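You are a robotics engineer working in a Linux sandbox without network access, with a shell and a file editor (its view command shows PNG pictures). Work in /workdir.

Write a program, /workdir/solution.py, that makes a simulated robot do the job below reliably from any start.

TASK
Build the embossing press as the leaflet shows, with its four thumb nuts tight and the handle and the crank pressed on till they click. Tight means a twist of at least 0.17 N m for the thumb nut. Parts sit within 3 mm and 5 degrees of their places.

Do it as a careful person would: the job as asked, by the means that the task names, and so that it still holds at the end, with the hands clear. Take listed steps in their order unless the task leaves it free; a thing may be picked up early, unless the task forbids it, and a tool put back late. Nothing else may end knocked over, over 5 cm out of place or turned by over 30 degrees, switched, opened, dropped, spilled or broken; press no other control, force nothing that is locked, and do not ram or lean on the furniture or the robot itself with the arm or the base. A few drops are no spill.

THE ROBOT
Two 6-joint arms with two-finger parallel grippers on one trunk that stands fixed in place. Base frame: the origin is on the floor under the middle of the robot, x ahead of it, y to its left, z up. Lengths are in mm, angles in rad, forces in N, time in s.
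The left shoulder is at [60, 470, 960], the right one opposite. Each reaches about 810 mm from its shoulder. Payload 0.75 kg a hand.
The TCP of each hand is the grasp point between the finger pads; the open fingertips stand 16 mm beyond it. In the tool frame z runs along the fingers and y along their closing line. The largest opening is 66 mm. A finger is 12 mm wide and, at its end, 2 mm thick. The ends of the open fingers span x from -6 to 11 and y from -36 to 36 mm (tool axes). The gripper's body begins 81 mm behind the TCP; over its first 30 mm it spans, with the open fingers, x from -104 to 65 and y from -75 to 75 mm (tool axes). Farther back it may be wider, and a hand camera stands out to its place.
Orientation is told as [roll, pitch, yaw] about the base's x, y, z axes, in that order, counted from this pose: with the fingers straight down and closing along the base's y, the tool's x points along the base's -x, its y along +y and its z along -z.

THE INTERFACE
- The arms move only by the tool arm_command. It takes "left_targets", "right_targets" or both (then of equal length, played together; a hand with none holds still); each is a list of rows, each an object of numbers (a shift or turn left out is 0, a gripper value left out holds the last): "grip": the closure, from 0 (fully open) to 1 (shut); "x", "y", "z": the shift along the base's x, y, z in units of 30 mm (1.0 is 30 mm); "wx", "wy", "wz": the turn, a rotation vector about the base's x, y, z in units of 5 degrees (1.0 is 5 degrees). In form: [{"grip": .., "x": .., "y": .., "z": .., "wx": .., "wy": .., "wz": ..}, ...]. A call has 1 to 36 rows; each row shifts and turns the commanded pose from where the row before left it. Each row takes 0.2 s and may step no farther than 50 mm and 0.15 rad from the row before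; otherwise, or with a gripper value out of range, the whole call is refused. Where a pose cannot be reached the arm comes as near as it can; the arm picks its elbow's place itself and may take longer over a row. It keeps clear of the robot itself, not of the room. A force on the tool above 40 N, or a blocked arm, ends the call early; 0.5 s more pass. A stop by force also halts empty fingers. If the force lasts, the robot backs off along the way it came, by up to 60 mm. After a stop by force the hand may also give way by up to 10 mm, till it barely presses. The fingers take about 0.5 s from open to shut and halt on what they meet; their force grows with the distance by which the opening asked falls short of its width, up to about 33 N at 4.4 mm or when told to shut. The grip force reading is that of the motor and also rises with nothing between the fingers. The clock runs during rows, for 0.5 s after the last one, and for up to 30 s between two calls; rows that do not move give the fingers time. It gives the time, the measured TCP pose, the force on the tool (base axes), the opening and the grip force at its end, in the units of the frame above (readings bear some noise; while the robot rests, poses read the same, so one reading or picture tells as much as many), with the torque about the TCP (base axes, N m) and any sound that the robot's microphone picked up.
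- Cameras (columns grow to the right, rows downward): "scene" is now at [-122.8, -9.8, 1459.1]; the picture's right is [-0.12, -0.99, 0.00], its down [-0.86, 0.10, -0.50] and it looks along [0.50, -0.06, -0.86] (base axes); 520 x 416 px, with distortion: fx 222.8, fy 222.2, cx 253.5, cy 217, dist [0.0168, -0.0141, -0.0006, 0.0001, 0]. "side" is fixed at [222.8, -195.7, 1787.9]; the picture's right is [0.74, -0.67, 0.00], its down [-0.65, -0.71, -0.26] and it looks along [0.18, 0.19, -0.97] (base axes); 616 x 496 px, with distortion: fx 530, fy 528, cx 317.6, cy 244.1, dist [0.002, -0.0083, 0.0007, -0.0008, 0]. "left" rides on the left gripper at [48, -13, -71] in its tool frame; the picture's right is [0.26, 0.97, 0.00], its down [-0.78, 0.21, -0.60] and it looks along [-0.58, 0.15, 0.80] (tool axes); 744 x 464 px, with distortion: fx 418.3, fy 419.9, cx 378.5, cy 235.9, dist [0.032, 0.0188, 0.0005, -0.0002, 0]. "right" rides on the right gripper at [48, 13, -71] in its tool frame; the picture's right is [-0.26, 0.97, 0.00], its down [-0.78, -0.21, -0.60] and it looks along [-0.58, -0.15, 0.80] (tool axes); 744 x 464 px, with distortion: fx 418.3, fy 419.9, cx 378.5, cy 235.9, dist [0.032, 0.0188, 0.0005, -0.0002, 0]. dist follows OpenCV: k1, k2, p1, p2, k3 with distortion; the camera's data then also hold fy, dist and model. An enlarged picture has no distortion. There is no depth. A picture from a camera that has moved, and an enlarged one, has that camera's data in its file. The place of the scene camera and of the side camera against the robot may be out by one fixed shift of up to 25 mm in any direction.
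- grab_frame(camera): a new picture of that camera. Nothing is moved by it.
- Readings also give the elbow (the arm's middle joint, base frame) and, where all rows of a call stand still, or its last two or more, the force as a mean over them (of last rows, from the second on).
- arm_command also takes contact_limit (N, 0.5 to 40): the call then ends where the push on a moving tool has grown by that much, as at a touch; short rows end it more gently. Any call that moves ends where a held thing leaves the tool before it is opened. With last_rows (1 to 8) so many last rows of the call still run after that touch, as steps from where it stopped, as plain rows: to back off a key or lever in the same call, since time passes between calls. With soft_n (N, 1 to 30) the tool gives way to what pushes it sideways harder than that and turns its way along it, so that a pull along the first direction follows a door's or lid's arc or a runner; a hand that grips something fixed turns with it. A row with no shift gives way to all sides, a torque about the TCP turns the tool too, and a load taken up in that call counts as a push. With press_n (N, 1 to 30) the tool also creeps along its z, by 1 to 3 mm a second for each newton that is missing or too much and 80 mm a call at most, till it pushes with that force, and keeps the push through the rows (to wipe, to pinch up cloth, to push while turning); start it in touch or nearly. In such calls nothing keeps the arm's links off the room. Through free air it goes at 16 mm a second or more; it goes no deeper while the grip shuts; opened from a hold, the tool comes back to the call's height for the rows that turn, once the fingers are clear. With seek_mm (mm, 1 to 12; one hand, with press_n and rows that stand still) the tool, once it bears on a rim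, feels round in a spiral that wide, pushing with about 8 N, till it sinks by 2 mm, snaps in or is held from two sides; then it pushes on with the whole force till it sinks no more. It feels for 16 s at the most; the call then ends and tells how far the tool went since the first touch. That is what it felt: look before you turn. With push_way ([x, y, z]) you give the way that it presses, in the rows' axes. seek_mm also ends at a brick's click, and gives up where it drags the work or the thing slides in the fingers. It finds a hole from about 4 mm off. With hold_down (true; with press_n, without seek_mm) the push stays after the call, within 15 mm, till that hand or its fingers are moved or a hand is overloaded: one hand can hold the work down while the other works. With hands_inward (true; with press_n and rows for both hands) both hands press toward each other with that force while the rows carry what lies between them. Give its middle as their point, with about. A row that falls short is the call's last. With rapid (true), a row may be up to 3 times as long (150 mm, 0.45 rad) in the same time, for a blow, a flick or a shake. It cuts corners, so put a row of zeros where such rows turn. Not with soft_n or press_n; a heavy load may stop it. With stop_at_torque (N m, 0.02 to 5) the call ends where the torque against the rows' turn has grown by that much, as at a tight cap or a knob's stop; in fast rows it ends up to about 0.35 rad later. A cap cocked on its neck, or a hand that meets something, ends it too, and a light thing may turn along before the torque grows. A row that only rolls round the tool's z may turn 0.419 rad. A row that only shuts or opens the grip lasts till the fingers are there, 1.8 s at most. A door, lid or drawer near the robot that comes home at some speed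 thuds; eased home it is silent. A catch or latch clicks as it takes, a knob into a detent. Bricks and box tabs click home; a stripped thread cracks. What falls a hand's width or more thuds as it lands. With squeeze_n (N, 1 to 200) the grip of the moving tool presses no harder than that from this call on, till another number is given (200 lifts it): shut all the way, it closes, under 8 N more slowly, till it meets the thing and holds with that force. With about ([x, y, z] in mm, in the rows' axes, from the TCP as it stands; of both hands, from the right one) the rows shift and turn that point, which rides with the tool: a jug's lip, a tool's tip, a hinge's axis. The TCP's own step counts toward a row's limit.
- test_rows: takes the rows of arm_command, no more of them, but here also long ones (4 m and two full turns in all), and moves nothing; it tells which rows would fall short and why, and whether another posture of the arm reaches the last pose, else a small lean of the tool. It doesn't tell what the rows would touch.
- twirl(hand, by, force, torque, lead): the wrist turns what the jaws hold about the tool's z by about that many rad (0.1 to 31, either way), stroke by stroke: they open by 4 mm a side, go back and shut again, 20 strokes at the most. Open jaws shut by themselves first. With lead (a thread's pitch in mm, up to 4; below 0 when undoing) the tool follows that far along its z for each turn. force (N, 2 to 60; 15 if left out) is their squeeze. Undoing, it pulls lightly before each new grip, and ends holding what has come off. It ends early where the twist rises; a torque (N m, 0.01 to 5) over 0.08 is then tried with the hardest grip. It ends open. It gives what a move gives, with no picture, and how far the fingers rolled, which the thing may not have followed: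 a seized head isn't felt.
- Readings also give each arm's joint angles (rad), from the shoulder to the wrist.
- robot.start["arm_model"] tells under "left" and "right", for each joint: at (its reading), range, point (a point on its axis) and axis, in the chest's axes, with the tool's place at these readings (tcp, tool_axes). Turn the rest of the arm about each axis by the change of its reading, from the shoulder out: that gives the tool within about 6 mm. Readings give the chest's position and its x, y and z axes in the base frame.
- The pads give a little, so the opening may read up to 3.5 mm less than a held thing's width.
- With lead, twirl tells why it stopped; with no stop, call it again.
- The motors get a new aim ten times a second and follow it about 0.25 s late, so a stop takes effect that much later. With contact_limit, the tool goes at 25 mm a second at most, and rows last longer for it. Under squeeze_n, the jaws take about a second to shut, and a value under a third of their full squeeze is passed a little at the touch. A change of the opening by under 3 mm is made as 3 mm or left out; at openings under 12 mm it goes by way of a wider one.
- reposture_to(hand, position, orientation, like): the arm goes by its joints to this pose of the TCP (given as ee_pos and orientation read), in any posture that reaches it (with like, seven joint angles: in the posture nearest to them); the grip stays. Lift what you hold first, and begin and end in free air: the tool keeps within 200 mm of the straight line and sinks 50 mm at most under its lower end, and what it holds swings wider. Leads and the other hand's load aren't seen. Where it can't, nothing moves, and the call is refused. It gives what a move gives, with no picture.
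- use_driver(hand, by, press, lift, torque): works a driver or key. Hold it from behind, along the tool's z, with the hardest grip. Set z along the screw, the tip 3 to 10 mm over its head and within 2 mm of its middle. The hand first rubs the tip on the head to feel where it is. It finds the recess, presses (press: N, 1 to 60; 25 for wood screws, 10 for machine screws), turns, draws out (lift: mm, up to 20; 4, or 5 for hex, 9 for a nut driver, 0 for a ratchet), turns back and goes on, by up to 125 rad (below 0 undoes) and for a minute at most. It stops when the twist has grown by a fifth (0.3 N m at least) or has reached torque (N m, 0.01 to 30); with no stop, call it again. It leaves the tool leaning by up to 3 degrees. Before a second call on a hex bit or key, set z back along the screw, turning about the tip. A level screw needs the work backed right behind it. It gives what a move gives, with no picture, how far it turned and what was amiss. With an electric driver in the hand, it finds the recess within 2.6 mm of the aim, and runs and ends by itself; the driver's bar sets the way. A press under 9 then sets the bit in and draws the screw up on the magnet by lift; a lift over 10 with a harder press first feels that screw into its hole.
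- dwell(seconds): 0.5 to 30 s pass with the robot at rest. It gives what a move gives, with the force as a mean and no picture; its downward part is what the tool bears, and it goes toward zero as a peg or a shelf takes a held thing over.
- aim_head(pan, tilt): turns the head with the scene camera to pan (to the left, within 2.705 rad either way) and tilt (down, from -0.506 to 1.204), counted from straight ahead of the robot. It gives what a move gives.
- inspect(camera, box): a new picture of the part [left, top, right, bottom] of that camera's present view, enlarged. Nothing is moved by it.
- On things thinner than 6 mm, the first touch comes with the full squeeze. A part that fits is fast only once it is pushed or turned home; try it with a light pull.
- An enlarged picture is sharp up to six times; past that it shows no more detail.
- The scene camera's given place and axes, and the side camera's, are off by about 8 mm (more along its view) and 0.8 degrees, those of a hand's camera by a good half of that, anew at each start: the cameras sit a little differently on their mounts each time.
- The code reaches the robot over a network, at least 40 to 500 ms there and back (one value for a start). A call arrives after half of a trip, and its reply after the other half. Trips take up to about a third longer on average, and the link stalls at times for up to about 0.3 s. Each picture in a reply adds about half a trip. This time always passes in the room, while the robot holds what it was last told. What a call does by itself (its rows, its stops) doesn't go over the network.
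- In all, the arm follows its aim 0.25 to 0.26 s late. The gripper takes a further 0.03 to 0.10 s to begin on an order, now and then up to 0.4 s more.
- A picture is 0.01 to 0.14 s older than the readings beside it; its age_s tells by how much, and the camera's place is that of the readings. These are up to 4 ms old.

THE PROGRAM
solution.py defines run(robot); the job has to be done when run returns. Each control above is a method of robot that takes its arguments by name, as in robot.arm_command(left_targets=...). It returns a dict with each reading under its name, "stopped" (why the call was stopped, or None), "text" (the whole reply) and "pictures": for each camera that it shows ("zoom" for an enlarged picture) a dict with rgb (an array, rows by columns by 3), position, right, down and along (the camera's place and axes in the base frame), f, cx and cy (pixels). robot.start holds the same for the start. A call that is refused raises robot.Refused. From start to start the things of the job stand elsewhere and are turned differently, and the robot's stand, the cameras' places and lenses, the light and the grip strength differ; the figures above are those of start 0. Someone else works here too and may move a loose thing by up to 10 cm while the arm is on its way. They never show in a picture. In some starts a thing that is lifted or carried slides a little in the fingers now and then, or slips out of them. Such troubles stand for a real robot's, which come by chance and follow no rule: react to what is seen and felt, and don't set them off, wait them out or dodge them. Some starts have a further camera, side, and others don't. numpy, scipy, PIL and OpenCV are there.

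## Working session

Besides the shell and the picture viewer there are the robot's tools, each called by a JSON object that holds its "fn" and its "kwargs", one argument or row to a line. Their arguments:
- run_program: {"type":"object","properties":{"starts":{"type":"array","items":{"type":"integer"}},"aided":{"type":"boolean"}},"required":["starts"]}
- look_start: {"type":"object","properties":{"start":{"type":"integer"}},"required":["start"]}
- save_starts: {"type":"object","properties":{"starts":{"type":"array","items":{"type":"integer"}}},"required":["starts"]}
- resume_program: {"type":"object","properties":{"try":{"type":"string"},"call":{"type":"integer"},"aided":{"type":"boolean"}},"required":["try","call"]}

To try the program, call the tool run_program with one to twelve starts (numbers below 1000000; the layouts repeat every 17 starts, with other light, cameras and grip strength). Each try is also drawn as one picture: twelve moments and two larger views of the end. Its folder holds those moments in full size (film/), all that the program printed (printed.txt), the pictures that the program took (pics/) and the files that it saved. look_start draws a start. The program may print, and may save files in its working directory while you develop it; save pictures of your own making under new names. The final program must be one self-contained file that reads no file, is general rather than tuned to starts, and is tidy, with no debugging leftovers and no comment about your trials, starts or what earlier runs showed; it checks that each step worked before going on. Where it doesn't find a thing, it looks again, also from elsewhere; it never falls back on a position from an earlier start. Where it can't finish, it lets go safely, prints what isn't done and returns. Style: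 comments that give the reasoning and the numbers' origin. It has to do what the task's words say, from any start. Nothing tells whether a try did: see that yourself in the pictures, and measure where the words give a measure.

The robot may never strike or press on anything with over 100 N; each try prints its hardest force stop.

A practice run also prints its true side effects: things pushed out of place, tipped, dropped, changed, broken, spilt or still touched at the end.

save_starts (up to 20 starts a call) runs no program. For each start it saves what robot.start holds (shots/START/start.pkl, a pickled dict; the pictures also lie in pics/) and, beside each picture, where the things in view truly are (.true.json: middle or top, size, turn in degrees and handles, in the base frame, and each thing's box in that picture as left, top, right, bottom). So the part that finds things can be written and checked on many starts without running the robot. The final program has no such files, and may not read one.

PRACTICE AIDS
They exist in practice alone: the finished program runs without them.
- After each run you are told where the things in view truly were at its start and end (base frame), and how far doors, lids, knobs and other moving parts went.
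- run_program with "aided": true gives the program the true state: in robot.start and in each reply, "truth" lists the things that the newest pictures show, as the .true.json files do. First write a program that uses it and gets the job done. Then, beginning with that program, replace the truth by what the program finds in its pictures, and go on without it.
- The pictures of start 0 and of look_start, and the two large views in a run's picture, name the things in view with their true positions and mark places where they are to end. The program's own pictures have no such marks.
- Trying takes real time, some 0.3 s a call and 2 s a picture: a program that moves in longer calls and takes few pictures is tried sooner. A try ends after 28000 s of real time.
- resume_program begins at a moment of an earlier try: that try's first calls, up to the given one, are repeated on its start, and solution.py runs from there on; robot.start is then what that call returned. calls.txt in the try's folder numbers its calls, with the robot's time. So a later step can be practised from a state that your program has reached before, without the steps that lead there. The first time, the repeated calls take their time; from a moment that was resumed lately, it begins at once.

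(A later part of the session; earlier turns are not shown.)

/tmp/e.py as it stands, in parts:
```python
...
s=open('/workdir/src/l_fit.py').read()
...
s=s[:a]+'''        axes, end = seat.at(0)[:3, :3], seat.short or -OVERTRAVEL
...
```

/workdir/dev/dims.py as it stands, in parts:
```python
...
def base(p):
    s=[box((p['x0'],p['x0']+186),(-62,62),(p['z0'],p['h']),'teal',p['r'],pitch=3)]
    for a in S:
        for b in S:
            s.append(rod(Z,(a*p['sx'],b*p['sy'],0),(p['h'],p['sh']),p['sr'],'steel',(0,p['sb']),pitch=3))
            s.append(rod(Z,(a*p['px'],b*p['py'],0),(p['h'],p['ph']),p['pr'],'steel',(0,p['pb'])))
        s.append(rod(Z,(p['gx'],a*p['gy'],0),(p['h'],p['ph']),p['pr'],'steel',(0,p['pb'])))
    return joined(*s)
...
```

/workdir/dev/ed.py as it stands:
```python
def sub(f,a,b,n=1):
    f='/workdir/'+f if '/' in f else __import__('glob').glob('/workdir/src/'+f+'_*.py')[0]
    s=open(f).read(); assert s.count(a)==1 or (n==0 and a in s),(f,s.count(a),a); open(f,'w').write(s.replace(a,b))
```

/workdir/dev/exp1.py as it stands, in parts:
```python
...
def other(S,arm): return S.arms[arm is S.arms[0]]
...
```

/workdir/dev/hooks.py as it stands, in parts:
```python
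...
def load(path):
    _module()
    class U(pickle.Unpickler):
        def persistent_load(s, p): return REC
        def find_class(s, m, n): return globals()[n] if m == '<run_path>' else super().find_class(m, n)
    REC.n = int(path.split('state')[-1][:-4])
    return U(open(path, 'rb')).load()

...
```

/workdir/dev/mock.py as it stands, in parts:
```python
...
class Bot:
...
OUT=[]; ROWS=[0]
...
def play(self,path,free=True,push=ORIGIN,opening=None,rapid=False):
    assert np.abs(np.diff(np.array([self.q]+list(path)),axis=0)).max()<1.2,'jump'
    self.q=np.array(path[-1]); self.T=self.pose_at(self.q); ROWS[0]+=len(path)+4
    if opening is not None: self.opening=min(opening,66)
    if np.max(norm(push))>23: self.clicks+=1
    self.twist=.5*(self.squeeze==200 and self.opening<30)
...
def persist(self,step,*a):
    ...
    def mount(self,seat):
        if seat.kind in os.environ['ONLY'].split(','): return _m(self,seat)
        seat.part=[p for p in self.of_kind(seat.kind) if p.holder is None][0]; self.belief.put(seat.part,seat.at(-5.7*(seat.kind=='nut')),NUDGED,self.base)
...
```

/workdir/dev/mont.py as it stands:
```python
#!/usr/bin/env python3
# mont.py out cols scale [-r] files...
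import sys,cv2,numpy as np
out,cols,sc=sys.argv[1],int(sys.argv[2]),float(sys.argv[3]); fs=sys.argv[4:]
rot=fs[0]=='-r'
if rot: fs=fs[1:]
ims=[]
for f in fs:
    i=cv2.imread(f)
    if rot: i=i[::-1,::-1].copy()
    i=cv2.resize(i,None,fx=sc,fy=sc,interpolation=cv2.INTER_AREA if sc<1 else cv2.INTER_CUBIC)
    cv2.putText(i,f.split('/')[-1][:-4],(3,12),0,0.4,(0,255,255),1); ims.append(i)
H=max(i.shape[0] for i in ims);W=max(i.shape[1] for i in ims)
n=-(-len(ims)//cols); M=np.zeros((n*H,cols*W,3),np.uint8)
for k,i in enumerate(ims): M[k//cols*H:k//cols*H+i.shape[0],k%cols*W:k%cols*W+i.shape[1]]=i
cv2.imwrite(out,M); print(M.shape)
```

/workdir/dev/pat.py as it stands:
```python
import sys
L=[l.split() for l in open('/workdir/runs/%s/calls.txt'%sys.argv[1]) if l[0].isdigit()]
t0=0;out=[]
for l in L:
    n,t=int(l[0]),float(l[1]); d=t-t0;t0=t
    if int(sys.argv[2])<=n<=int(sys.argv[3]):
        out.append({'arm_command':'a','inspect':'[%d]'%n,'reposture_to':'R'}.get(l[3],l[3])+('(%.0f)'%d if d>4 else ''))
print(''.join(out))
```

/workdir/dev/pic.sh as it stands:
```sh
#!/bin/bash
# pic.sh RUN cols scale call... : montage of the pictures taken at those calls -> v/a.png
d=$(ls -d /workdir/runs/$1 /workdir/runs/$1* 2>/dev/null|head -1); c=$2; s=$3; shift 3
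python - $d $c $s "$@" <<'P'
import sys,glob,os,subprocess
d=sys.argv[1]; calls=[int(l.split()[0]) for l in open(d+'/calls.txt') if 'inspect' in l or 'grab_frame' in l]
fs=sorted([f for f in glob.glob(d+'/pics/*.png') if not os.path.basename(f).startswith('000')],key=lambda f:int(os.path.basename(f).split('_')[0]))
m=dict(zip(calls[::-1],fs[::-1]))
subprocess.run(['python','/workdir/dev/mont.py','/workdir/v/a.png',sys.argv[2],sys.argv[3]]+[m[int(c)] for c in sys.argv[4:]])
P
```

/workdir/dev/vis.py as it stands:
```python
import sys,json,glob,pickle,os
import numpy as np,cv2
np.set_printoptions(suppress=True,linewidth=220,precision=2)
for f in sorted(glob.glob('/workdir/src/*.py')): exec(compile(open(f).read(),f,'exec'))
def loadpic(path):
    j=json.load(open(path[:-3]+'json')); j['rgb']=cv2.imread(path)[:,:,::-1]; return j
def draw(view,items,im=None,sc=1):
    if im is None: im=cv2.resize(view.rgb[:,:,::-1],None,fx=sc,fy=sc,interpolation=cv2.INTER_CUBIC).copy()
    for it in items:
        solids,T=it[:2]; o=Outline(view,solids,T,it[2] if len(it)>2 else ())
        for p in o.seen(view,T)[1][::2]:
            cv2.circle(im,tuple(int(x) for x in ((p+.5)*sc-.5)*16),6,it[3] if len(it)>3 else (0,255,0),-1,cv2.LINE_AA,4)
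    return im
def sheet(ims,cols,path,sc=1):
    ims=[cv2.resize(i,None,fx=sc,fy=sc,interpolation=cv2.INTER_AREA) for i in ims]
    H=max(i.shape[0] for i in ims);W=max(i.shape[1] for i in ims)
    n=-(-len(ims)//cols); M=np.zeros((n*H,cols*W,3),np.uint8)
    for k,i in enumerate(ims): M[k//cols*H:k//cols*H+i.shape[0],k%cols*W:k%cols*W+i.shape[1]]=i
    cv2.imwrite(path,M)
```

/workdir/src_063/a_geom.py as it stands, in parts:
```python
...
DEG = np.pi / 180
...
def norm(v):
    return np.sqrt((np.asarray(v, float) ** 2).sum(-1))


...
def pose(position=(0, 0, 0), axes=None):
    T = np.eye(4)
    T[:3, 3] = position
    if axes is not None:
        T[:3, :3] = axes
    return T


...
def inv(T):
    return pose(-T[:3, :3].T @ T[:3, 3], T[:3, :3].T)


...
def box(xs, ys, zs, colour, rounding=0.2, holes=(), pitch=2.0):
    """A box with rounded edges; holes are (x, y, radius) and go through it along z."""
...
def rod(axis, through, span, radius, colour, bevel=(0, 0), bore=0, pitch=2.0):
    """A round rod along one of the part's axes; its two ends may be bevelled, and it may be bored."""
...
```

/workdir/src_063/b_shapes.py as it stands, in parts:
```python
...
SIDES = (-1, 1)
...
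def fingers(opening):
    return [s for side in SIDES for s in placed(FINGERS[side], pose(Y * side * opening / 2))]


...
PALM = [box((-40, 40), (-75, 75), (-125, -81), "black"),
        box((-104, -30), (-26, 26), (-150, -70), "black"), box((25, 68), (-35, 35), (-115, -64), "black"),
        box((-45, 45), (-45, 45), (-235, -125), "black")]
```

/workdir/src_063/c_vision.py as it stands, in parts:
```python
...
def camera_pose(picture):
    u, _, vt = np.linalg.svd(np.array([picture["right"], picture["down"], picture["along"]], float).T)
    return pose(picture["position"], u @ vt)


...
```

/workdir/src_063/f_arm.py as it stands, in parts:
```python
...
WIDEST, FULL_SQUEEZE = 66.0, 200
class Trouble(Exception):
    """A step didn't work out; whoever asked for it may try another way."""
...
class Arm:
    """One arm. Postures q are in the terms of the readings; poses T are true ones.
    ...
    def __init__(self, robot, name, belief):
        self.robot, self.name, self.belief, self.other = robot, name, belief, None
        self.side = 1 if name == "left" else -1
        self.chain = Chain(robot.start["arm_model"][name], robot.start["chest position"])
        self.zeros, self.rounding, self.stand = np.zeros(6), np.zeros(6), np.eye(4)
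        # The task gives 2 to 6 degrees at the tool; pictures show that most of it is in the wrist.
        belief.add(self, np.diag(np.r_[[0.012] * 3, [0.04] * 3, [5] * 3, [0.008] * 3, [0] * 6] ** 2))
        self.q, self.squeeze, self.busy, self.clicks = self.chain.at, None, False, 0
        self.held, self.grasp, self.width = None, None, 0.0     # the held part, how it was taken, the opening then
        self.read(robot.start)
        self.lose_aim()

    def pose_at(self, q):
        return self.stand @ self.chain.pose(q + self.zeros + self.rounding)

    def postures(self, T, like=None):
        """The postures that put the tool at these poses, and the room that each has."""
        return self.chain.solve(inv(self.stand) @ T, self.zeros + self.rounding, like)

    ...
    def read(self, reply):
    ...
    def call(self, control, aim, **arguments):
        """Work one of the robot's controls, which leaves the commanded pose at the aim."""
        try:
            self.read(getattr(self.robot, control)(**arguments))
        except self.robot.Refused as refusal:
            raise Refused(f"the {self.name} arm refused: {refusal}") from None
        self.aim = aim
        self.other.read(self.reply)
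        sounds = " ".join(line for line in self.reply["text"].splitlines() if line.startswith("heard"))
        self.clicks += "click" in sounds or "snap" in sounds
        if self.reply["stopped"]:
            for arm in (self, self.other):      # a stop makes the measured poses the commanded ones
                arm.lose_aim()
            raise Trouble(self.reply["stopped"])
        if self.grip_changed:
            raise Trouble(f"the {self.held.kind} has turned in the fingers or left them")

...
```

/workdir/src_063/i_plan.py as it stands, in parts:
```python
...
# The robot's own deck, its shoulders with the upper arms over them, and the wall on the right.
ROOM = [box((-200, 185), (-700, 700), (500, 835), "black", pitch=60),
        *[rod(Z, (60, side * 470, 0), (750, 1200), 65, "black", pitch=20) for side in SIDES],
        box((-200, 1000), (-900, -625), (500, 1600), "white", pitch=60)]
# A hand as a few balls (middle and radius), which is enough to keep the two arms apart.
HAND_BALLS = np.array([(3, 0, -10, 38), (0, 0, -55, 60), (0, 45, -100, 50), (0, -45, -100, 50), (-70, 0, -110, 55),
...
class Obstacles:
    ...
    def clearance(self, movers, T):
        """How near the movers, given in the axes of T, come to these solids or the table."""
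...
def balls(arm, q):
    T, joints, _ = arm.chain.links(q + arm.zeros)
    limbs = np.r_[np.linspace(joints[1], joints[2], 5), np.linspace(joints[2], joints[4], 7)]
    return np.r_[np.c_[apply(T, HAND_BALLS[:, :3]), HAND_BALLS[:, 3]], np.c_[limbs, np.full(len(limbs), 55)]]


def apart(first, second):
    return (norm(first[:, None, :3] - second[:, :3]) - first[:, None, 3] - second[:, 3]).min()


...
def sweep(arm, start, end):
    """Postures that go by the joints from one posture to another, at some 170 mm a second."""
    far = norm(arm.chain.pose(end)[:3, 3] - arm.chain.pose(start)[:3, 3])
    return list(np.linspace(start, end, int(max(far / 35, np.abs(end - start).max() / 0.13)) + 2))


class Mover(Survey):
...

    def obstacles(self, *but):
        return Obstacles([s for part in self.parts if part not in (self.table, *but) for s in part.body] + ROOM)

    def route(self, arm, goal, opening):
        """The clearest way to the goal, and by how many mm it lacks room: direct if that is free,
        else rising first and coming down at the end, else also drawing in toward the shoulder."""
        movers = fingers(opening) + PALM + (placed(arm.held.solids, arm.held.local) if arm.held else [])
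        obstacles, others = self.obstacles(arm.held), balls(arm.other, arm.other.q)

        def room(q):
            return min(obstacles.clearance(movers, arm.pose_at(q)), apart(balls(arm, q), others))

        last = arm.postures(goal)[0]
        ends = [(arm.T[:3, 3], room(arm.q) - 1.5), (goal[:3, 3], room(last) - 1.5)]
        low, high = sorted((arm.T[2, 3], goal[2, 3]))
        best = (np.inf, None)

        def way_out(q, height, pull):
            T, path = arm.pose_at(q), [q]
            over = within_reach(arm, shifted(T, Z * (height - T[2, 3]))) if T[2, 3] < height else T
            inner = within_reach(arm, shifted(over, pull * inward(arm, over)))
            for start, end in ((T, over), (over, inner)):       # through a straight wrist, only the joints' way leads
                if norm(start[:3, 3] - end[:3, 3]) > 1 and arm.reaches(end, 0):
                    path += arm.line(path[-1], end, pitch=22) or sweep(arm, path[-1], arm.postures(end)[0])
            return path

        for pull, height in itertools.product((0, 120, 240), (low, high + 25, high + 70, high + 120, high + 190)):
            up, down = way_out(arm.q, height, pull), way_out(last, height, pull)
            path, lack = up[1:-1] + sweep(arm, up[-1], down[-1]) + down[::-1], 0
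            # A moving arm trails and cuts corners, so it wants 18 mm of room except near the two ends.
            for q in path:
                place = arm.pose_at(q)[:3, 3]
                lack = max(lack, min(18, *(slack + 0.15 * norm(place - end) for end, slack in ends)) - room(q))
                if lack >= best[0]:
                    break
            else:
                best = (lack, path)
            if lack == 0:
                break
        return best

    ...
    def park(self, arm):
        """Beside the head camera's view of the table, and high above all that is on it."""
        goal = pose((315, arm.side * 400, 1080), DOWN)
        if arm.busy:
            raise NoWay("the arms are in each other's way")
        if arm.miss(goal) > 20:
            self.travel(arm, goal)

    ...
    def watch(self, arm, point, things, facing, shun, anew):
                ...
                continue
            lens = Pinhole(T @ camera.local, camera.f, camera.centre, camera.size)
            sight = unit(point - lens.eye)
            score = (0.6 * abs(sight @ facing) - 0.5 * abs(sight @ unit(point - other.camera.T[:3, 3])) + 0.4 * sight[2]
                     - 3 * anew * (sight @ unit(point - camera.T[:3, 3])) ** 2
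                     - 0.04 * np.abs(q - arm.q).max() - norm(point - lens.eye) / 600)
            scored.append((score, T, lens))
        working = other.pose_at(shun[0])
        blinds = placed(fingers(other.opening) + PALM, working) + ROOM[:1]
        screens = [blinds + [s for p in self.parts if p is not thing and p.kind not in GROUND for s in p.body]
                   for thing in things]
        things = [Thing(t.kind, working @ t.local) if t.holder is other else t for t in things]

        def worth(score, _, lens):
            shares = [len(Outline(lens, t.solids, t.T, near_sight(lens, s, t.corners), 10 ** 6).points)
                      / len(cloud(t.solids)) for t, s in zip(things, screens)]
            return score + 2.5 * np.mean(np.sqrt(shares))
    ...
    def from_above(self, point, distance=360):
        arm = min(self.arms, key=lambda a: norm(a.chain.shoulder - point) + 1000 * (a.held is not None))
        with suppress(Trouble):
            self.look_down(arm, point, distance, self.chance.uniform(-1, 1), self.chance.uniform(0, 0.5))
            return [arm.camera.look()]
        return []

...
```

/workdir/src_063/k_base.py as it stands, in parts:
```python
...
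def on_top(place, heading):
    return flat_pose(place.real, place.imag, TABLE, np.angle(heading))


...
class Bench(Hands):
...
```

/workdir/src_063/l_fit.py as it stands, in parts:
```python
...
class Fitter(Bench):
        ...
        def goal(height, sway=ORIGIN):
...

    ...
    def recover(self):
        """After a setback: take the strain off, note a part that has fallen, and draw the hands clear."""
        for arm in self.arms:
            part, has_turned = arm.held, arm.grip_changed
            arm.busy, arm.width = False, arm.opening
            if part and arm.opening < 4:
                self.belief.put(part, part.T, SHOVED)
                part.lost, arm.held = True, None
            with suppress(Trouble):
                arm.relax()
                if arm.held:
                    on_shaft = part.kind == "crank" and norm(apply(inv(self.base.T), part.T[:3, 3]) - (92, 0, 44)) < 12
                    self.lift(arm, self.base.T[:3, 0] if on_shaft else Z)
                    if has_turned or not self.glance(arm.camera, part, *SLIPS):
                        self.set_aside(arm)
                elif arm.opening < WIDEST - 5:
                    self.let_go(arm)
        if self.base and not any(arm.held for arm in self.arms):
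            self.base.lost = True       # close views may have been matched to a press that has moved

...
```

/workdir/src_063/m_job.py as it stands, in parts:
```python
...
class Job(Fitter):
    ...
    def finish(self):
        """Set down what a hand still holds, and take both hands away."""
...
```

View /workdir/v/a.png

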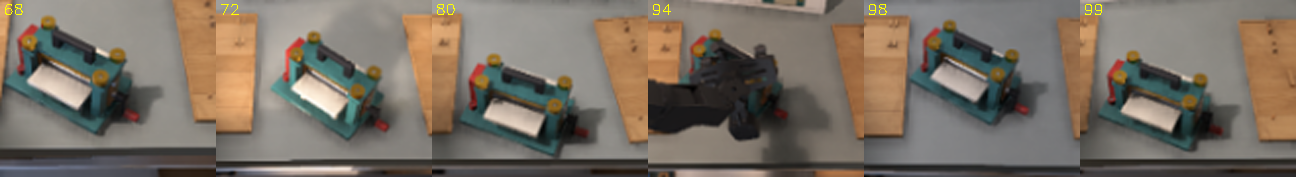

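View /workdir/runs/063_start94/film.png

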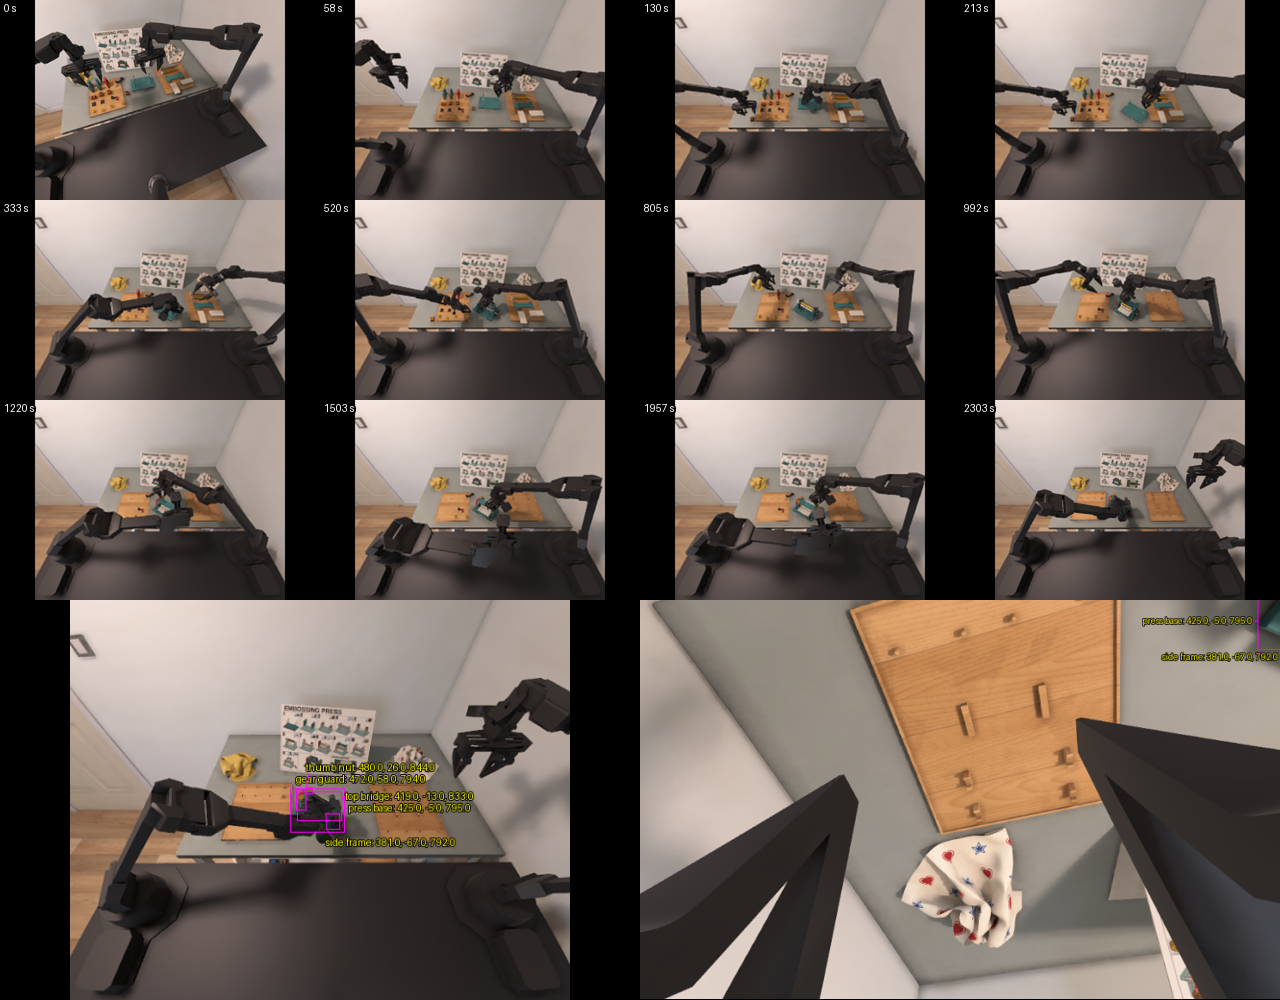

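```bash
cd /workdir; tail -24 runs/063_start94/calls.txt | tr '\n' ';'; echo; tail -24 runs/063_start98/calls.txt | tr '\n' ';'; echo; for f in $(ls runs/063_start94/pics/*.json | sort -t/ -k4 -n | tail -5); do python -c "
import json,sys; j=json.load(open('$f')); print('$f'[-14:], j['position'], j['along'], j['right'], j.get('camera'))"; done; dev/pic.sh 063_start94 4 0.42 1445 1451 1457 1458 1477 1484 1485 1487; python - <<'E'
import cv2,glob
f=sorted(glob.glob('/workdir/runs/063_start94/film/*'))[-1]; im=cv2.imread(f); print(im.shape)
h,w=im.shape[:2]; cv2.imwrite('/workdir/v/b.png',cv2.resize(im[int(.33*h):int(.75*h),int(.05*w):int(.65*w)],None,fx=3,fy=3,interpolation=cv2.INTER_CUBIC))
E
```

```text
1480 2268.8 s arm_command;1481 2270.5 s arm_command;1482 2271.7 s arm_command;1483 2273.1 s arm_command;1484 2273.2 s inspect;1485 2273.4 s inspect;1486 2281.0 s arm_command;1487 2281.2 s inspect;1488 2282.5 s arm_command;1489 2284.7 s arm_command;1490 2285.6 s arm_command;1491 2286.8 s arm_command;1492 2287.8 s arm_command;1493 2288.6 s arm_command;1494 2289.4 s arm_command;1495 2290.2 s arm_command;1496 2291.1 s arm_command;1497 2291.9 s arm_command;1498 2294.5 s arm_command;1499 2295.7 s arm_command;1500 2296.5 s arm_command;1501 2297.3 s arm_command;1502 2300.8 s arm_command;1503 2303.2 s arm_command;
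1743 2414.6 s arm_command;1744 2414.7 s inspect;1745 2414.8 s inspect;1746 2422.3 s arm_command;1747 2422.4 s inspect;1748 2423.7 s arm_command;1749 2425.9 s arm_command;1750 2426.6 s arm_command;1751 2427.4 s arm_command;1752 2428.2 s arm_command;1753 2429.0 s arm_command;1754 2430.1 s arm_command;1755 2430.9 s arm_command;1756 2431.7 s arm_command;1757 2432.4 s arm_command;1758 2433.2 s arm_command;1759 2434.2 s arm_command;1760 2434.9 s arm_command;1761 2437.5 s arm_command;1762 2438.7 s arm_command;1763 2439.5 s arm_command;1764 2440.3 s arm_command;1765 2443.6 s arm_command;1766 2450.6 s arm_command;
1545_zoom.json [504.3, -278.1, 947.3] [-0.4607, 0.8554, -0.2367] [-0.8784, -0.4777, -0.0164] None
1546_zoom.json [315.5, -63.3, 918.7] [0.3382, -0.4067, -0.8487] [-0.5547, -0.8146, 0.1693] None
1552_zoom.json [504.1, -277.7, 947.2] [-0.4615, 0.8551, -0.2365] [-0.878, -0.4784, -0.0163] None
1553_zoom.json [277.9, -31.9, 932.0] [0.3406, -0.4032, -0.8493] [-0.543, -0.8219, 0.1723] None
1555_zoom.json [361.7, -34.3, 1013.6] [0.3765, -0.4573, -0.8057] [0.7847, 0.6197, 0.0149] None
(388, 1248, 3)
(400, 640, 3)
```

View /workdir/v/a.png

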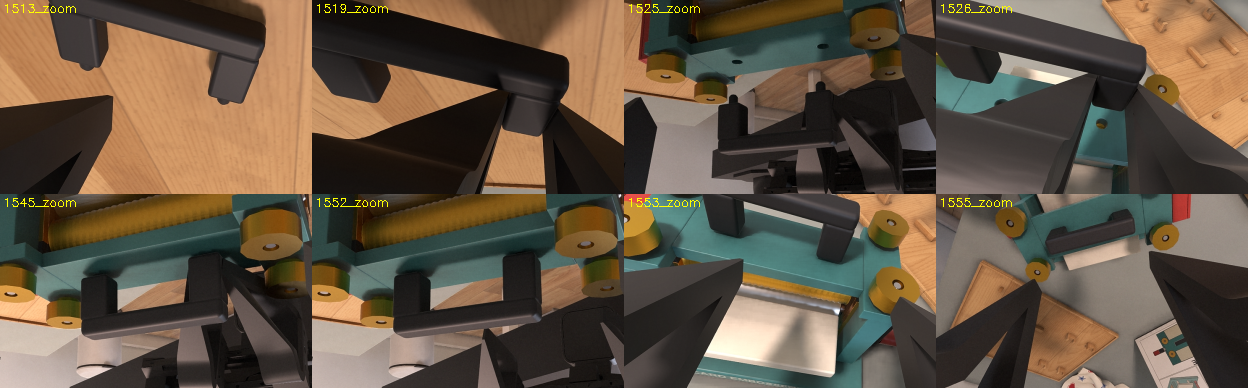

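View /workdir/v/b.png

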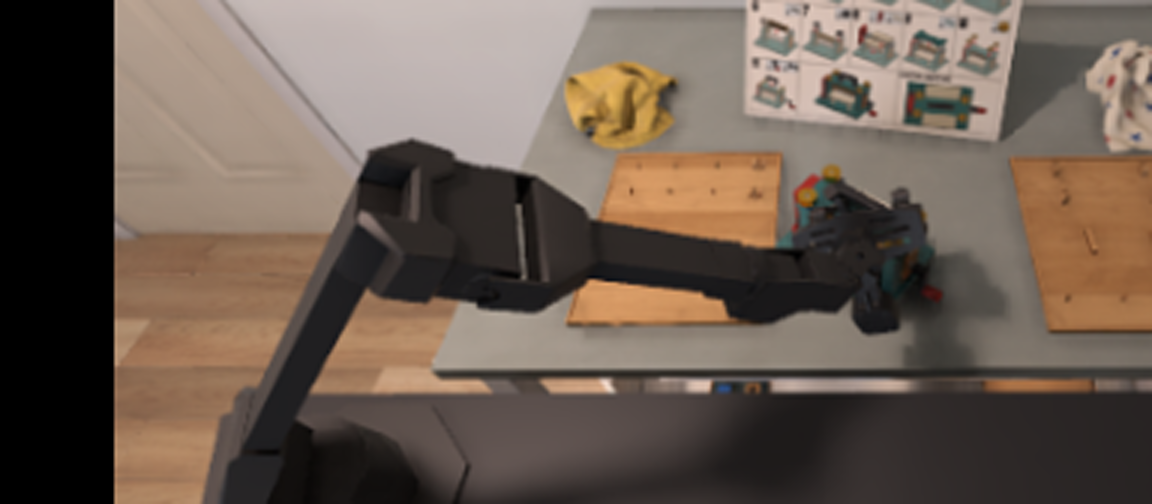

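```bash
cd /workdir; cat > /tmp/x94.py <<'E'
np.set_printoptions(precision=2)
def set_base(s): s.base.local=on_top(419.7-12.5j,np.exp(-126j*DEG))
Bench.set_base=set_base
def snap_on(self,seat,*a):
    self.mount(seat)
    if seat.kind!='handle': return
    for arm,n in zip(self.arms,(1553,1555)):
        j=json.load(open('/workdir/runs/063_start94/pics/%d_zoom.json'%n))
        print(j.keys(), j['cx'],j['cy'],j['f'])
        T=camera_pose(j)@inv(arm.camera.local); arm.q,r=arm.postures(T); arm.T=arm.pose_at(arm.q); print(arm.name,T[:3,3],T[:3,2],arm.q,r)
    def follow(arm,path,o):
        print('follow',arm.name,len(path))
        for q in path: print('  ',q,arm.pose_at(q)[:3,3],'%.1f'%self.obstacles().clearance(fingers(66)+PALM,arm.pose_at(q)))
        arm.play(path)
    Arm.follow=follow
    self.finish(); print(OUT); sys.exit()
Job.snap_on=snap_on
E
ONLY=base OMP_NUM_THREADS=1 X=/tmp/x94.py python dev/mock.py 9 | tail -70
```

```text
dict_keys(['position', 'right', 'down', 'along', 'f', 'cx', 'cy', 'age_s']) 467.9 293.6 529.3
left [309.27 -67.42 860.39] [ 0.73 -0.56 -0.38] [ 1.33  0.67  1.72  1.13 -0.69  2.34] 0.5492741559771743
dict_keys(['position', 'right', 'down', 'along', 'f', 'cx', 'cy', 'age_s']) 377.6 234.8 422.6
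right [392.   -73.51 941.58] [ 0.01  0.01 -1.  ] [0.87 0.59 1.1  0.   1.43 1.51] 0.6351039163638355
follow right 13
   [0.87 0.59 1.1  0.   1.43 1.51] [392.03 -73.51 941.58] 25.0
   [0.82 0.51 1.17 0.   1.45 1.4 ] [ 400.89 -105.67  963.08] 25.0
   [0.76 0.42 1.23 0.   1.47 1.29] [ 406.27 -138.52  983.04] 25.0
   [0.71 0.34 1.3  0.   1.49 1.17] [ 408.15 -171.64 1001.36] 25.0
   [0.65 0.26 1.37 0.   1.5  1.06] [ 406.59 -204.6  1017.93] 25.0
   [0.6  0.18 1.43 0.   1.52 0.95] [ 401.72 -237.   1032.67] 25.0
   [0.54 0.1  1.5  0.   1.54 0.83] [ 393.69 -268.43 1045.53] 25.0
   [0.49 0.02 1.56 0.   1.56 0.72] [ 382.72 -298.56 1056.45] 25.0
   [ 0.43 -0.07  1.63  0.    1.57  0.61] [ 369.05 -327.04 1065.37] 25.0
   [ 0.38 -0.15  1.7   0.    1.59  0.49] [ 352.99 -353.6  1072.28] 25.0
   [ 0.32 -0.23  1.76  0.    1.61  0.38] [ 334.84 -377.98 1077.16] 25.0
   [ 0.27 -0.31  1.83  0.    1.62  0.27] [ 314.97 -400.   1080.  ] 25.0
   [ 0.27 -0.31  1.83  0.    1.62  0.27] [ 314.97 -400.   1080.  ] 25.0
follow left 20
   [ 1.33  0.67  1.72  1.13 -0.69  2.34] [309.29 -67.42 860.33] -19.3
   [ 1.27  0.62  1.73  1.07 -0.56  2.23] [323.14 -69.34 877.55] 3.9
   [ 1.21  0.56  1.74  1.01 -0.43  2.11] [335.96 -67.26 894.99] 25.0
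   [ 1.15  0.51  1.74  0.95 -0.3   2.  ] [347.68 -61.1  912.17] 25.0
   [ 1.1   0.45  1.75  0.88 -0.18  1.88] [358.29 -50.85 928.7 ] 25.0
   [ 1.04  0.4   1.75  0.82 -0.05  1.77] [367.74 -36.57 944.25] 25.0
   [0.98 0.34 1.76 0.76 0.08 1.65] [375.99 -18.37 958.61] 25.0
   [0.92 0.29 1.76 0.69 0.21 1.54] [382.98   3.61 971.66] 25.0
   [0.86 0.24 1.77 0.63 0.34 1.42] [388.6   29.19 983.41] 25.0
   [0.8  0.18 1.78 0.57 0.47 1.3 ] [392.71  58.13 993.95] 25.0
   [0.74 0.13 1.78 0.5  0.6  1.19] [ 395.12   90.16 1003.49] 25.0
   [0.68 0.07 1.79 0.44 0.72 1.07] [ 395.56  124.96 1012.3 ] 25.0
   [0.62 0.02 1.79 0.38 0.85 0.96] [ 393.72  162.12 1020.7 ] 25.0
   [ 0.56 -0.04  1.8   0.32  0.98  0.84] [ 389.24  201.16 1029.02] 25.0
   [ 0.5  -0.09  1.81  0.25  1.11  0.73] [ 381.75  241.47 1037.62] 25.0
   [ 0.44 -0.15  1.81  0.19  1.24  0.61] [ 370.86  282.37 1046.8 ] 25.0
   [ 0.39 -0.2   1.82  0.13  1.37  0.5 ] [ 356.25  323.05 1056.82] 25.0
   [ 0.33 -0.26  1.82  0.06  1.5   0.38] [ 337.68  362.58 1067.85] 25.0
   [ 0.27 -0.31  1.83  0.    1.62  0.27] [ 315.03  400.   1080.  ] 25.0
   [ 0.27 -0.31  1.83  0.    1.62  0.27] [ 315.03  400.   1080.  ] 25.0
['blo:L8', '>[310. 330.]', 'AT [419.7 -12.5] -126', 'LACK25']
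```

```bash
cd /workdir; python - <<'E'
import cv2,glob,numpy as np
fs=sorted(glob.glob('/workdir/runs/063_start94/film/*')); ims=[]
for f in (fs[6],fs[7],fs[10],fs[11]):
    im=cv2.imread(f); ims.append(cv2.resize(im[170:290,250:410],None,fx=2,fy=2,interpolation=cv2.INTER_CUBIC))
cv2.imwrite('/workdir/v/b.png',np.hstack(ims))
import json
def ray(n,u,v):
    j=json.load(open('/workdir/runs/063_start94/pics/%d_zoom.json'%n)); d=np.array(j['along'])+np.array(j['right'])*(u-j['cx'])/j['f']+np.array(j['down'])*(v-j['cy'])/j['f']; p=np.array(j['position']); return p+d*(868-p[2])/d[2]
print(ray(1555,(1091-936)/.42,(236-194)/.42), ray(1552,(465-312)/.42,(320-194)/.42))
E
```

```text
[391.48581083 -73.28283528 868.        ] [387.97381991 -64.23926129 868.        ]
```

View /workdir/v/b.png

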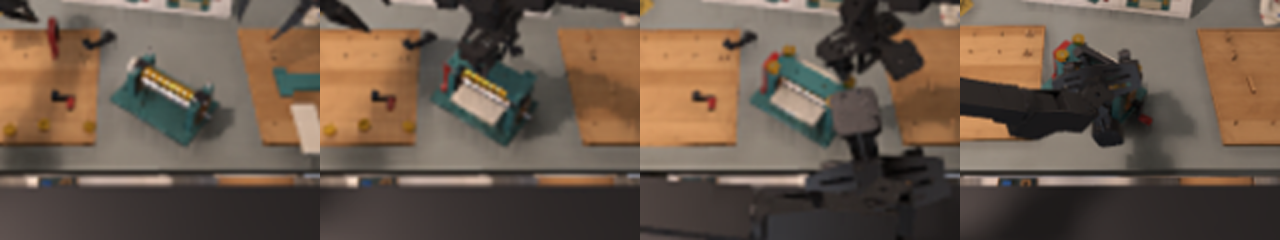

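```bash
cd /workdir; sed -i 's/on_top(419.7-12.5j,np.exp(-126j\*DEG))/on_top(BB,np.exp(-124j*DEG))/; 1a BB=complex(os.environ["BB"])' /tmp/x94.py; python - <<'E'
import json,numpy as np
def ray(n,u,v,z):
    j=json.load(open('/workdir/runs/063_start94/pics/%d_zoom.json'%n)); d=np.array(j['along'])+np.array(j['right'])*(u-j['cx'])/j['f']+np.array(j['down'])*(v-j['cy'])/j['f']; p=np.array(j['position']); return p+d*(z-p[2])/d[2]
print(ray(1553,(738-624)/.42,(232-194)/.42,837), ray(1553,(832-624)/.42,(260-194)/.42,837))
E
BB=385-70j ONLY=base OMP_NUM_THREADS=1 X=/tmp/x94.py python dev/mock.py 9 | grep -A30 "follow left" | cut -c1-100
```

```text
[388.02761514 -65.14540416 837.        ] [ 346.02735418 -105.23238944  837.        ]
follow left 20
   [ 1.33  0.67  1.72  1.13 -0.69  2.34] [309.29 -67.42 860.33] -19.3
   [ 1.27  0.62  1.73  1.07 -0.56  2.23] [323.14 -69.34 877.55] 3.9
   [ 1.21  0.56  1.74  1.01 -0.43  2.11] [335.96 -67.26 894.99] 23.6
   [ 1.15  0.51  1.74  0.95 -0.3   2.  ] [347.68 -61.1  912.17] 25.0
   [ 1.1   0.45  1.75  0.88 -0.18  1.88] [358.29 -50.85 928.7 ] 25.0
   [ 1.04  0.4   1.75  0.82 -0.05  1.77] [367.74 -36.57 944.25] 25.0
   [0.98 0.34 1.76 0.76 0.08 1.65] [375.99 -18.37 958.61] 25.0
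   [0.92 0.29 1.76 0.69 0.21 1.54] [382.98   3.61 971.66] 25.0
   [0.86 0.24 1.77 0.63 0.34 1.42] [388.6   29.19 983.41] 25.0
   [0.8  0.18 1.78 0.57 0.47 1.3 ] [392.71  58.13 993.95] 25.0
   [0.74 0.13 1.78 0.5  0.6  1.19] [ 395.12   90.16 1003.49] 25.0
   [0.68 0.07 1.79 0.44 0.72 1.07] [ 395.56  124.96 1012.3 ] 25.0
   [0.62 0.02 1.79 0.38 0.85 0.96] [ 393.72  162.12 1020.7 ] 25.0
   [ 0.56 -0.04  1.8   0.32  0.98  0.84] [ 389.24  201.16 1029.02] 25.0
   [ 0.5  -0.09  1.81  0.25  1.11  0.73] [ 381.75  241.47 1037.62] 25.0
   [ 0.44 -0.15  1.81  0.19  1.24  0.61] [ 370.86  282.37 1046.8 ] 25.0
   [ 0.39 -0.2   1.82  0.13  1.37  0.5 ] [ 356.25  323.05 1056.82] 25.0
   [ 0.33 -0.26  1.82  0.06  1.5   0.38] [ 337.68  362.58 1067.85] 25.0
   [ 0.27 -0.31  1.83  0.    1.62  0.27] [ 315.03  400.   1080.  ] 25.0
   [ 0.27 -0.31  1.83  0.    1.62  0.27] [ 315.03  400.   1080.  ] 25.0
['blo:L8', '>[310. 330.]', 'AT [385. -70.] -124', 'LACK25']
```

```bash
cd /workdir; python dev/pat.py 063_start80 1270 1600; grep -i -v "^[0-9]* [0-9.]* s [a-z_]*$" runs/063_start80/calls.txt runs/063_start94/calls.txt | head
```

```text
aaaaa[1275]a(5)a(7)[1278]aaaaaa[1285]a(6)aaa(5)[1290][1291]aaa[1295][1296]a[1298][1299]aaaaaaaaa(6)[1309]aaaRaaa[1317]a(7)[1319]aaaaaaa[1327]a[1329]aaaaa[1335]a(6)Ra(9)a(4)a(5)[1341][1342]aaa[1346][1347]a[1349][1350]aa[1353][1354]aaaaa[1360][1361]a(6)a[1364]aaaaaaaaRa[1375]aaaaaaaaaaaaaaaaa(9)a[1394]aaa(4)aRa[1401][1402][1403]a(5)[1405]a(7)[1407]a(7)[1409]a[1411][1412][1413]a(7)[1415]a(5)[1417]aaa(4)[1421][1422]a(5)[1424]a(6)[1426]a(6)[1428]a[1430][1431][1432]a(7)[1434]a(6)[1436]a(9)[1438]a(5)[1440]a(8)[1442]a(5)[1444]a(5)[1446]aa[1449]a(8)[1451]a(5)[1453]aaaaaaa[1461]a(6)[1463]aaaaaaa[1471]a(8)[1473]aaaaaa[1480]a(7)a(5)[1483][1484]aaa[1488][1489]aaaaaa[1496][1497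]aaaaa[1503][1504]aaaaa[1510][1511]a(9)a[1514]aaaaaaaaaaaaaaa(8)aa(4)
```

```bash
cd /workdir; dev/pic.sh 063_start80 6 0.29 1285 1290 1291 1295 1296 1298 1299 1309 1317 1319 1327 1335 1394 1402 1405 1417 1422 1424 1436 1438 1440 1444 1446 1451
```

```text
(536, 1296, 3)
```

View /workdir/v/a.png

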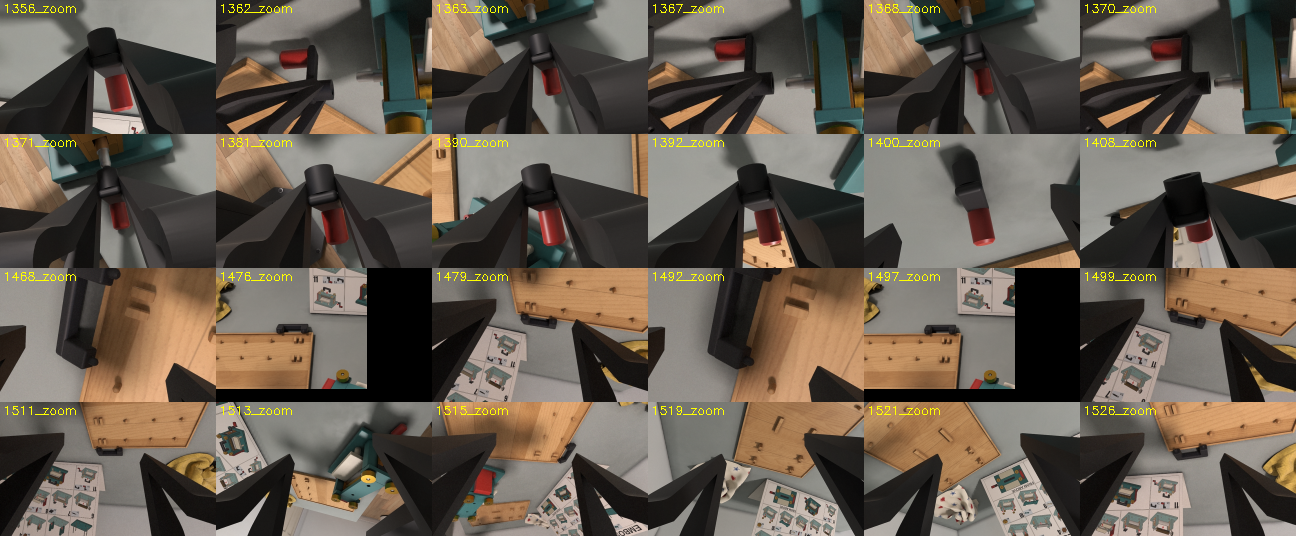

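```bash
cd /workdir; sed -i "s/'%.1f'%self.obstacles().clearance(fingers(66)+PALM,arm.pose_at(q)))/'%.1f'%Obstacles([s for p in self.parts if p is not self.table for s in p.body]).clearance(fingers(66)+PALM,arm.pose_at(q)))/; s/arm.q,r=arm.postures(T);/arm.q,r=arm.postures(T,np.full(6,-2.) if arm.side>0 and os.environ.get('FL') else None);/" /tmp/x94.py; for fl in "" 1; do FL=$fl BB=367-85j ONLY=base OMP_NUM_THREADS=1 X=/tmp/x94.py python dev/mock.py 9 | grep -A9 "follow left" | cut -c1-100; done
```

```text
follow left 20
   [ 1.33  0.67  1.72  1.13 -0.69  2.34] [309.29 -67.42 860.33] 8.5
   [ 1.27  0.62  1.73  1.07 -0.56  2.23] [323.14 -69.34 877.55] 13.6
   [ 1.21  0.56  1.74  1.01 -0.43  2.11] [335.96 -67.26 894.99] 20.3
   [ 1.15  0.51  1.74  0.95 -0.3   2.  ] [347.68 -61.1  912.17] 25.0
   [ 1.1   0.45  1.75  0.88 -0.18  1.88] [358.29 -50.85 928.7 ] 25.0
   [ 1.04  0.4   1.75  0.82 -0.05  1.77] [367.74 -36.57 944.25] 25.0
   [0.98 0.34 1.76 0.76 0.08 1.65] [375.99 -18.37 958.61] 25.0
   [0.92 0.29 1.76 0.69 0.21 1.54] [382.98   3.61 971.66] 25.0
   [0.86 0.24 1.77 0.63 0.34 1.42] [388.6   29.19 983.41] 25.0
follow left 18
   [ 1.33  0.67  1.72 -2.01  0.69 -0.8 ] [309.17 -67.33 860.24] 8.7
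   [ 1.27  0.61  1.73 -1.88  0.75 -0.73] [354.64 -35.04 890.35] 18.2
   [ 1.2   0.55  1.74 -1.76  0.81 -0.67] [393.81   3.68 917.17] 25.0
   [ 1.13  0.49  1.74 -1.63  0.87 -0.6 ] [425.69  47.1  940.51] 25.0
   [ 1.07  0.43  1.75 -1.51  0.92 -0.53] [449.67  93.34 960.36] 25.0
   [ 1.    0.37  1.76 -1.38  0.98 -0.47] [465.59 140.5  976.86] 25.0
   [ 0.93  0.3   1.76 -1.25  1.04 -0.4 ] [473.65 186.78 990.33] 25.0
   [ 0.87  0.24  1.77 -1.13  1.1  -0.33] [ 474.41  230.57 1001.2 ] 25.0
   [ 0.8   0.18  1.78 -1.    1.16 -0.27] [ 468.72  270.53 1010.02] 25.0
```

```bash
cd /workdir; grep -n "ROOM" src/*.py | cut -c1-150; python - <<'E'
exec(open('dev/ed.py').read())
sub('i','''    far = norm(arm.chain.pose(end)[:3, 3] - arm.chain.pose(start)[:3, 3])
    return list(np.linspace(start, end, int(max(far / 35, np.abs(end - start).max() / 0.13)) + 2))
''','''    marks = np.linspace(start, end, 9)      # the tool swings faster on some stretches than on others
    lengths = norm(np.diff([arm.chain.pose(q)[:3, 3] for q in marks], axis=0))
    rows = np.r_[0, np.cumsum(np.maximum(lengths / 35, np.abs(marks[1] - start).max() / 0.13))]
    shares = np.interp(np.linspace(0, rows[-1], int(rows[-1]) + 2), rows, np.linspace(0, 1, len(marks)))
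    return list(start + np.outer(shares, end - start))
''')
sub('i','''ROOM = [box((-200, 185), (-700, 700), (500, 835), "black", pitch=60),
        *[rod(Z, (60, side * 470, 0), (750, 1200), 65, "black", pitch=20) for side in SIDES],
        box((-200, 1000), (-900, -625), (500, 1600), "white", pitch=60)]
''','''TRUNK = [box((-200, 185), (-700, 700), (500, 835), "black", pitch=60),
         *[rod(Z, (60, side * 470, 0), (750, 1200), 65, "black", pitch=20) for side in SIDES]]
WALL = [box((-200, 1000), (-900, -625), (500, 1600), "white", pitch=60)]
''')
sub('i','''    def obstacles(self, *but):
        return Obstacles([s for part in self.parts if part not in (self.table, *but) for s in part.body] + ROOM)
''','''    def scenery(self, *but):
        return [s for part in self.parts if part not in (self.table, *but) for s in part.body] + WALL

    def obstacles(self, *but):
        return Obstacles(self.scenery(*but) + TRUNK)
''')
sub('i','ROOM[:1]','TRUNK[:1]')
sub('i','''        obstacles, others = self.obstacles(arm.held), balls(arm.other, arm.other.q)

        def room(q):
            return min(obstacles.clearance(movers, arm.pose_at(q)), apart(balls(arm, q), others))

        last = arm.postures(goal)[0]
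        ends = [(arm.T[:3, 3], room(arm.q) - 1.5), (goal[:3, 3], room(last) - 1.5)]
        low, high = sorted((arm.T[2, 3], goal[2, 3]))
        best = (np.inf, None)

''','''        things, trunk, others = Obstacles(self.scenery(arm.held)), Obstacles(TRUNK), balls(arm.other, arm.other.q)

        def rooms(q):
            """They count one by one: that an end lies close to one is no reason to pass close to another."""
            T = arm.pose_at(q)
            return np.array([things.clearance(movers, T), trunk.clearance(movers, T), apart(balls(arm, q), others)])

        last = arm.postures(goal)[0]
        ends = [(arm.T[:3, 3], rooms(arm.q) - 1.5), (goal[:3, 3], rooms(last) - 1.5)]
        low, high = sorted((arm.T[2, 3], goal[2, 3]))
        best = (np.inf, None)

        def wanted(q):
            """A moving arm trails and cuts corners, so it wants 18 mm of room except near the two ends."""
            place = arm.pose_at(q)[:3, 3]
            return np.min([slack + 0.15 * norm(place - end) for end, slack in ends], axis=0, initial=18)

        def lacks(path):
            """Close to things, a finger could pass through one between two postures; so it is checked there too."""
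            was_close = True
            for before, q in zip([arm.q, *path], path):
                here = rooms(q)
                yield (wanted(q) - here).max()
                if was_close or here[0] < 20:
                    yield from ((wanted(mid) - rooms(mid)).max() for mid in np.linspace(before, q, 4)[1:-1])
                was_close = here[0] < 20

''')
sub('i','''            # A moving arm trails and cuts corners, so it wants 18 mm of room except near the two ends.
            for q in path:
                place = arm.pose_at(q)[:3, 3]
                lack = max(lack, min(18, *(slack + 0.15 * norm(place - end) for end, slack in ends)) - room(q))
                if lack >= best[0]:
''','''            for lack in itertools.accumulate(lacks(path), max, initial=0):
                if lack >= best[0]:
''')
sub('i','''            path, lack = up[1:-1] + sweep(arm, up[-1], down[-1]) + down[::-1], 0
''','''            path = up[1:-1] + sweep(arm, up[-1], down[-1]) + down[::-1]
''')
sub('f','''        self.q, self.squeeze, self.busy, self.clicks = self.chain.at, None, False, 0
''','''        self.q, self.squeeze, self.busy, self.clicks, self.stopped = self.chain.at, None, False, 0, None
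''')
sub('f','''        self.aim = aim
        self.other.read''','''        self.aim, self.stopped = aim, self.reply["stopped"]
        self.other.read''')
sub('f','''        if self.reply["stopped"]:
''','''        if self.stopped:
''')
sub('f','''Trouble(self.reply["stopped"])''','''Trouble(self.stopped)''')
sub('l','''            part, has_turned = arm.held, arm.grip_changed
''','''            part, has_turned, was_stopped = arm.held, arm.grip_changed, arm.stopped
''')
sub('l','''                elif arm.opening < WIDEST - 5:
''','''                elif was_stopped or arm.opening < WIDEST - 5:
''')
sub('m','''            with suppress(Trouble):
                self.park(arm)
''','''            try:
                self.persist(self.park, arm)
            except Trouble as trouble:
                print(f"Not done: taking the {arm.name} hand away, because {trouble}.")
''')
E
grep -n "ROOM" src/*.py dev/hooks.py dev/mock.py| cut -c1-100; for fl in "" 1; do FL=$fl BB=367-85j ONLY=base OMP_NUM_THREADS=1 X=/tmp/x94.py python dev/mock.py 9 | grep -A9 "follow left" | cut -c1-100; done
```

```text
src/i_plan.py:8:ROOM = [box((-200, 185), (-700, 700), (500, 835), "black", pitch=60),
src/i_plan.py:99:        return Obstacles([s for part in self.parts if part not in (self.table, *but) for s in part.body] + ROOM)
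src/i_plan.py:196:        blinds = placed(fingers(other.opening) + PALM, working) + ROOM[:1]
follow left 22
   [ 1.33  0.67  1.72  1.13 -0.69  2.34] [309.29 -67.42 860.33] 8.5
   [ 1.27  0.62  1.73  1.07 -0.56  2.23] [322.88 -69.35 877.21] 13.4
   [ 1.22  0.57  1.74  1.01 -0.44  2.12] [335.47 -67.42 894.31] 19.9
   [ 1.16  0.51  1.74  0.95 -0.31  2.  ] [347.02 -61.58 911.18] 24.6
   [ 1.1   0.46  1.75  0.89 -0.19  1.89] [357.5  -51.8  927.44] 25.0
   [ 1.04  0.4   1.75  0.83 -0.06  1.78] [366.87 -38.15 942.78] 25.0
   [0.98 0.35 1.76 0.76 0.07 1.66] [375.09 -20.71 956.99] 25.0
   [0.93 0.3  1.76 0.7  0.19 1.55] [382.1    0.38 969.95] 25.0
   [0.87 0.24 1.77 0.64 0.32 1.44] [387.81  24.95 981.65] 25.0
follow left 22
   [ 1.33  0.67  1.72 -2.01  0.69 -0.8 ] [309.17 -67.33 860.24] 8.7
   [ 1.3   0.64  1.73 -1.94  0.72 -0.76] [335.47 -50.04 877.58] 18.2
   [ 1.26  0.6   1.73 -1.87  0.76 -0.72] [359.94 -30.49 893.91] 20.1
   [ 1.22  0.57  1.73 -1.8   0.79 -0.69] [382.36  -8.96 909.19] 25.0
   [ 1.18  0.53  1.74 -1.72  0.82 -0.65] [403.31  15.19 923.92] 25.0
   [ 1.14  0.5   1.74 -1.65  0.86 -0.61] [422.48  42.02 938.05] 25.0
   [ 1.1   0.46  1.75 -1.57  0.89 -0.57] [438.69  69.99 950.87] 25.0
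   [ 1.06  0.42  1.75 -1.49  0.93 -0.52] [452.16  99.35 962.65] 25.0
   [ 1.01  0.38  1.76 -1.4   0.97 -0.48] [463.32 132.04 974.13] 25.0
```

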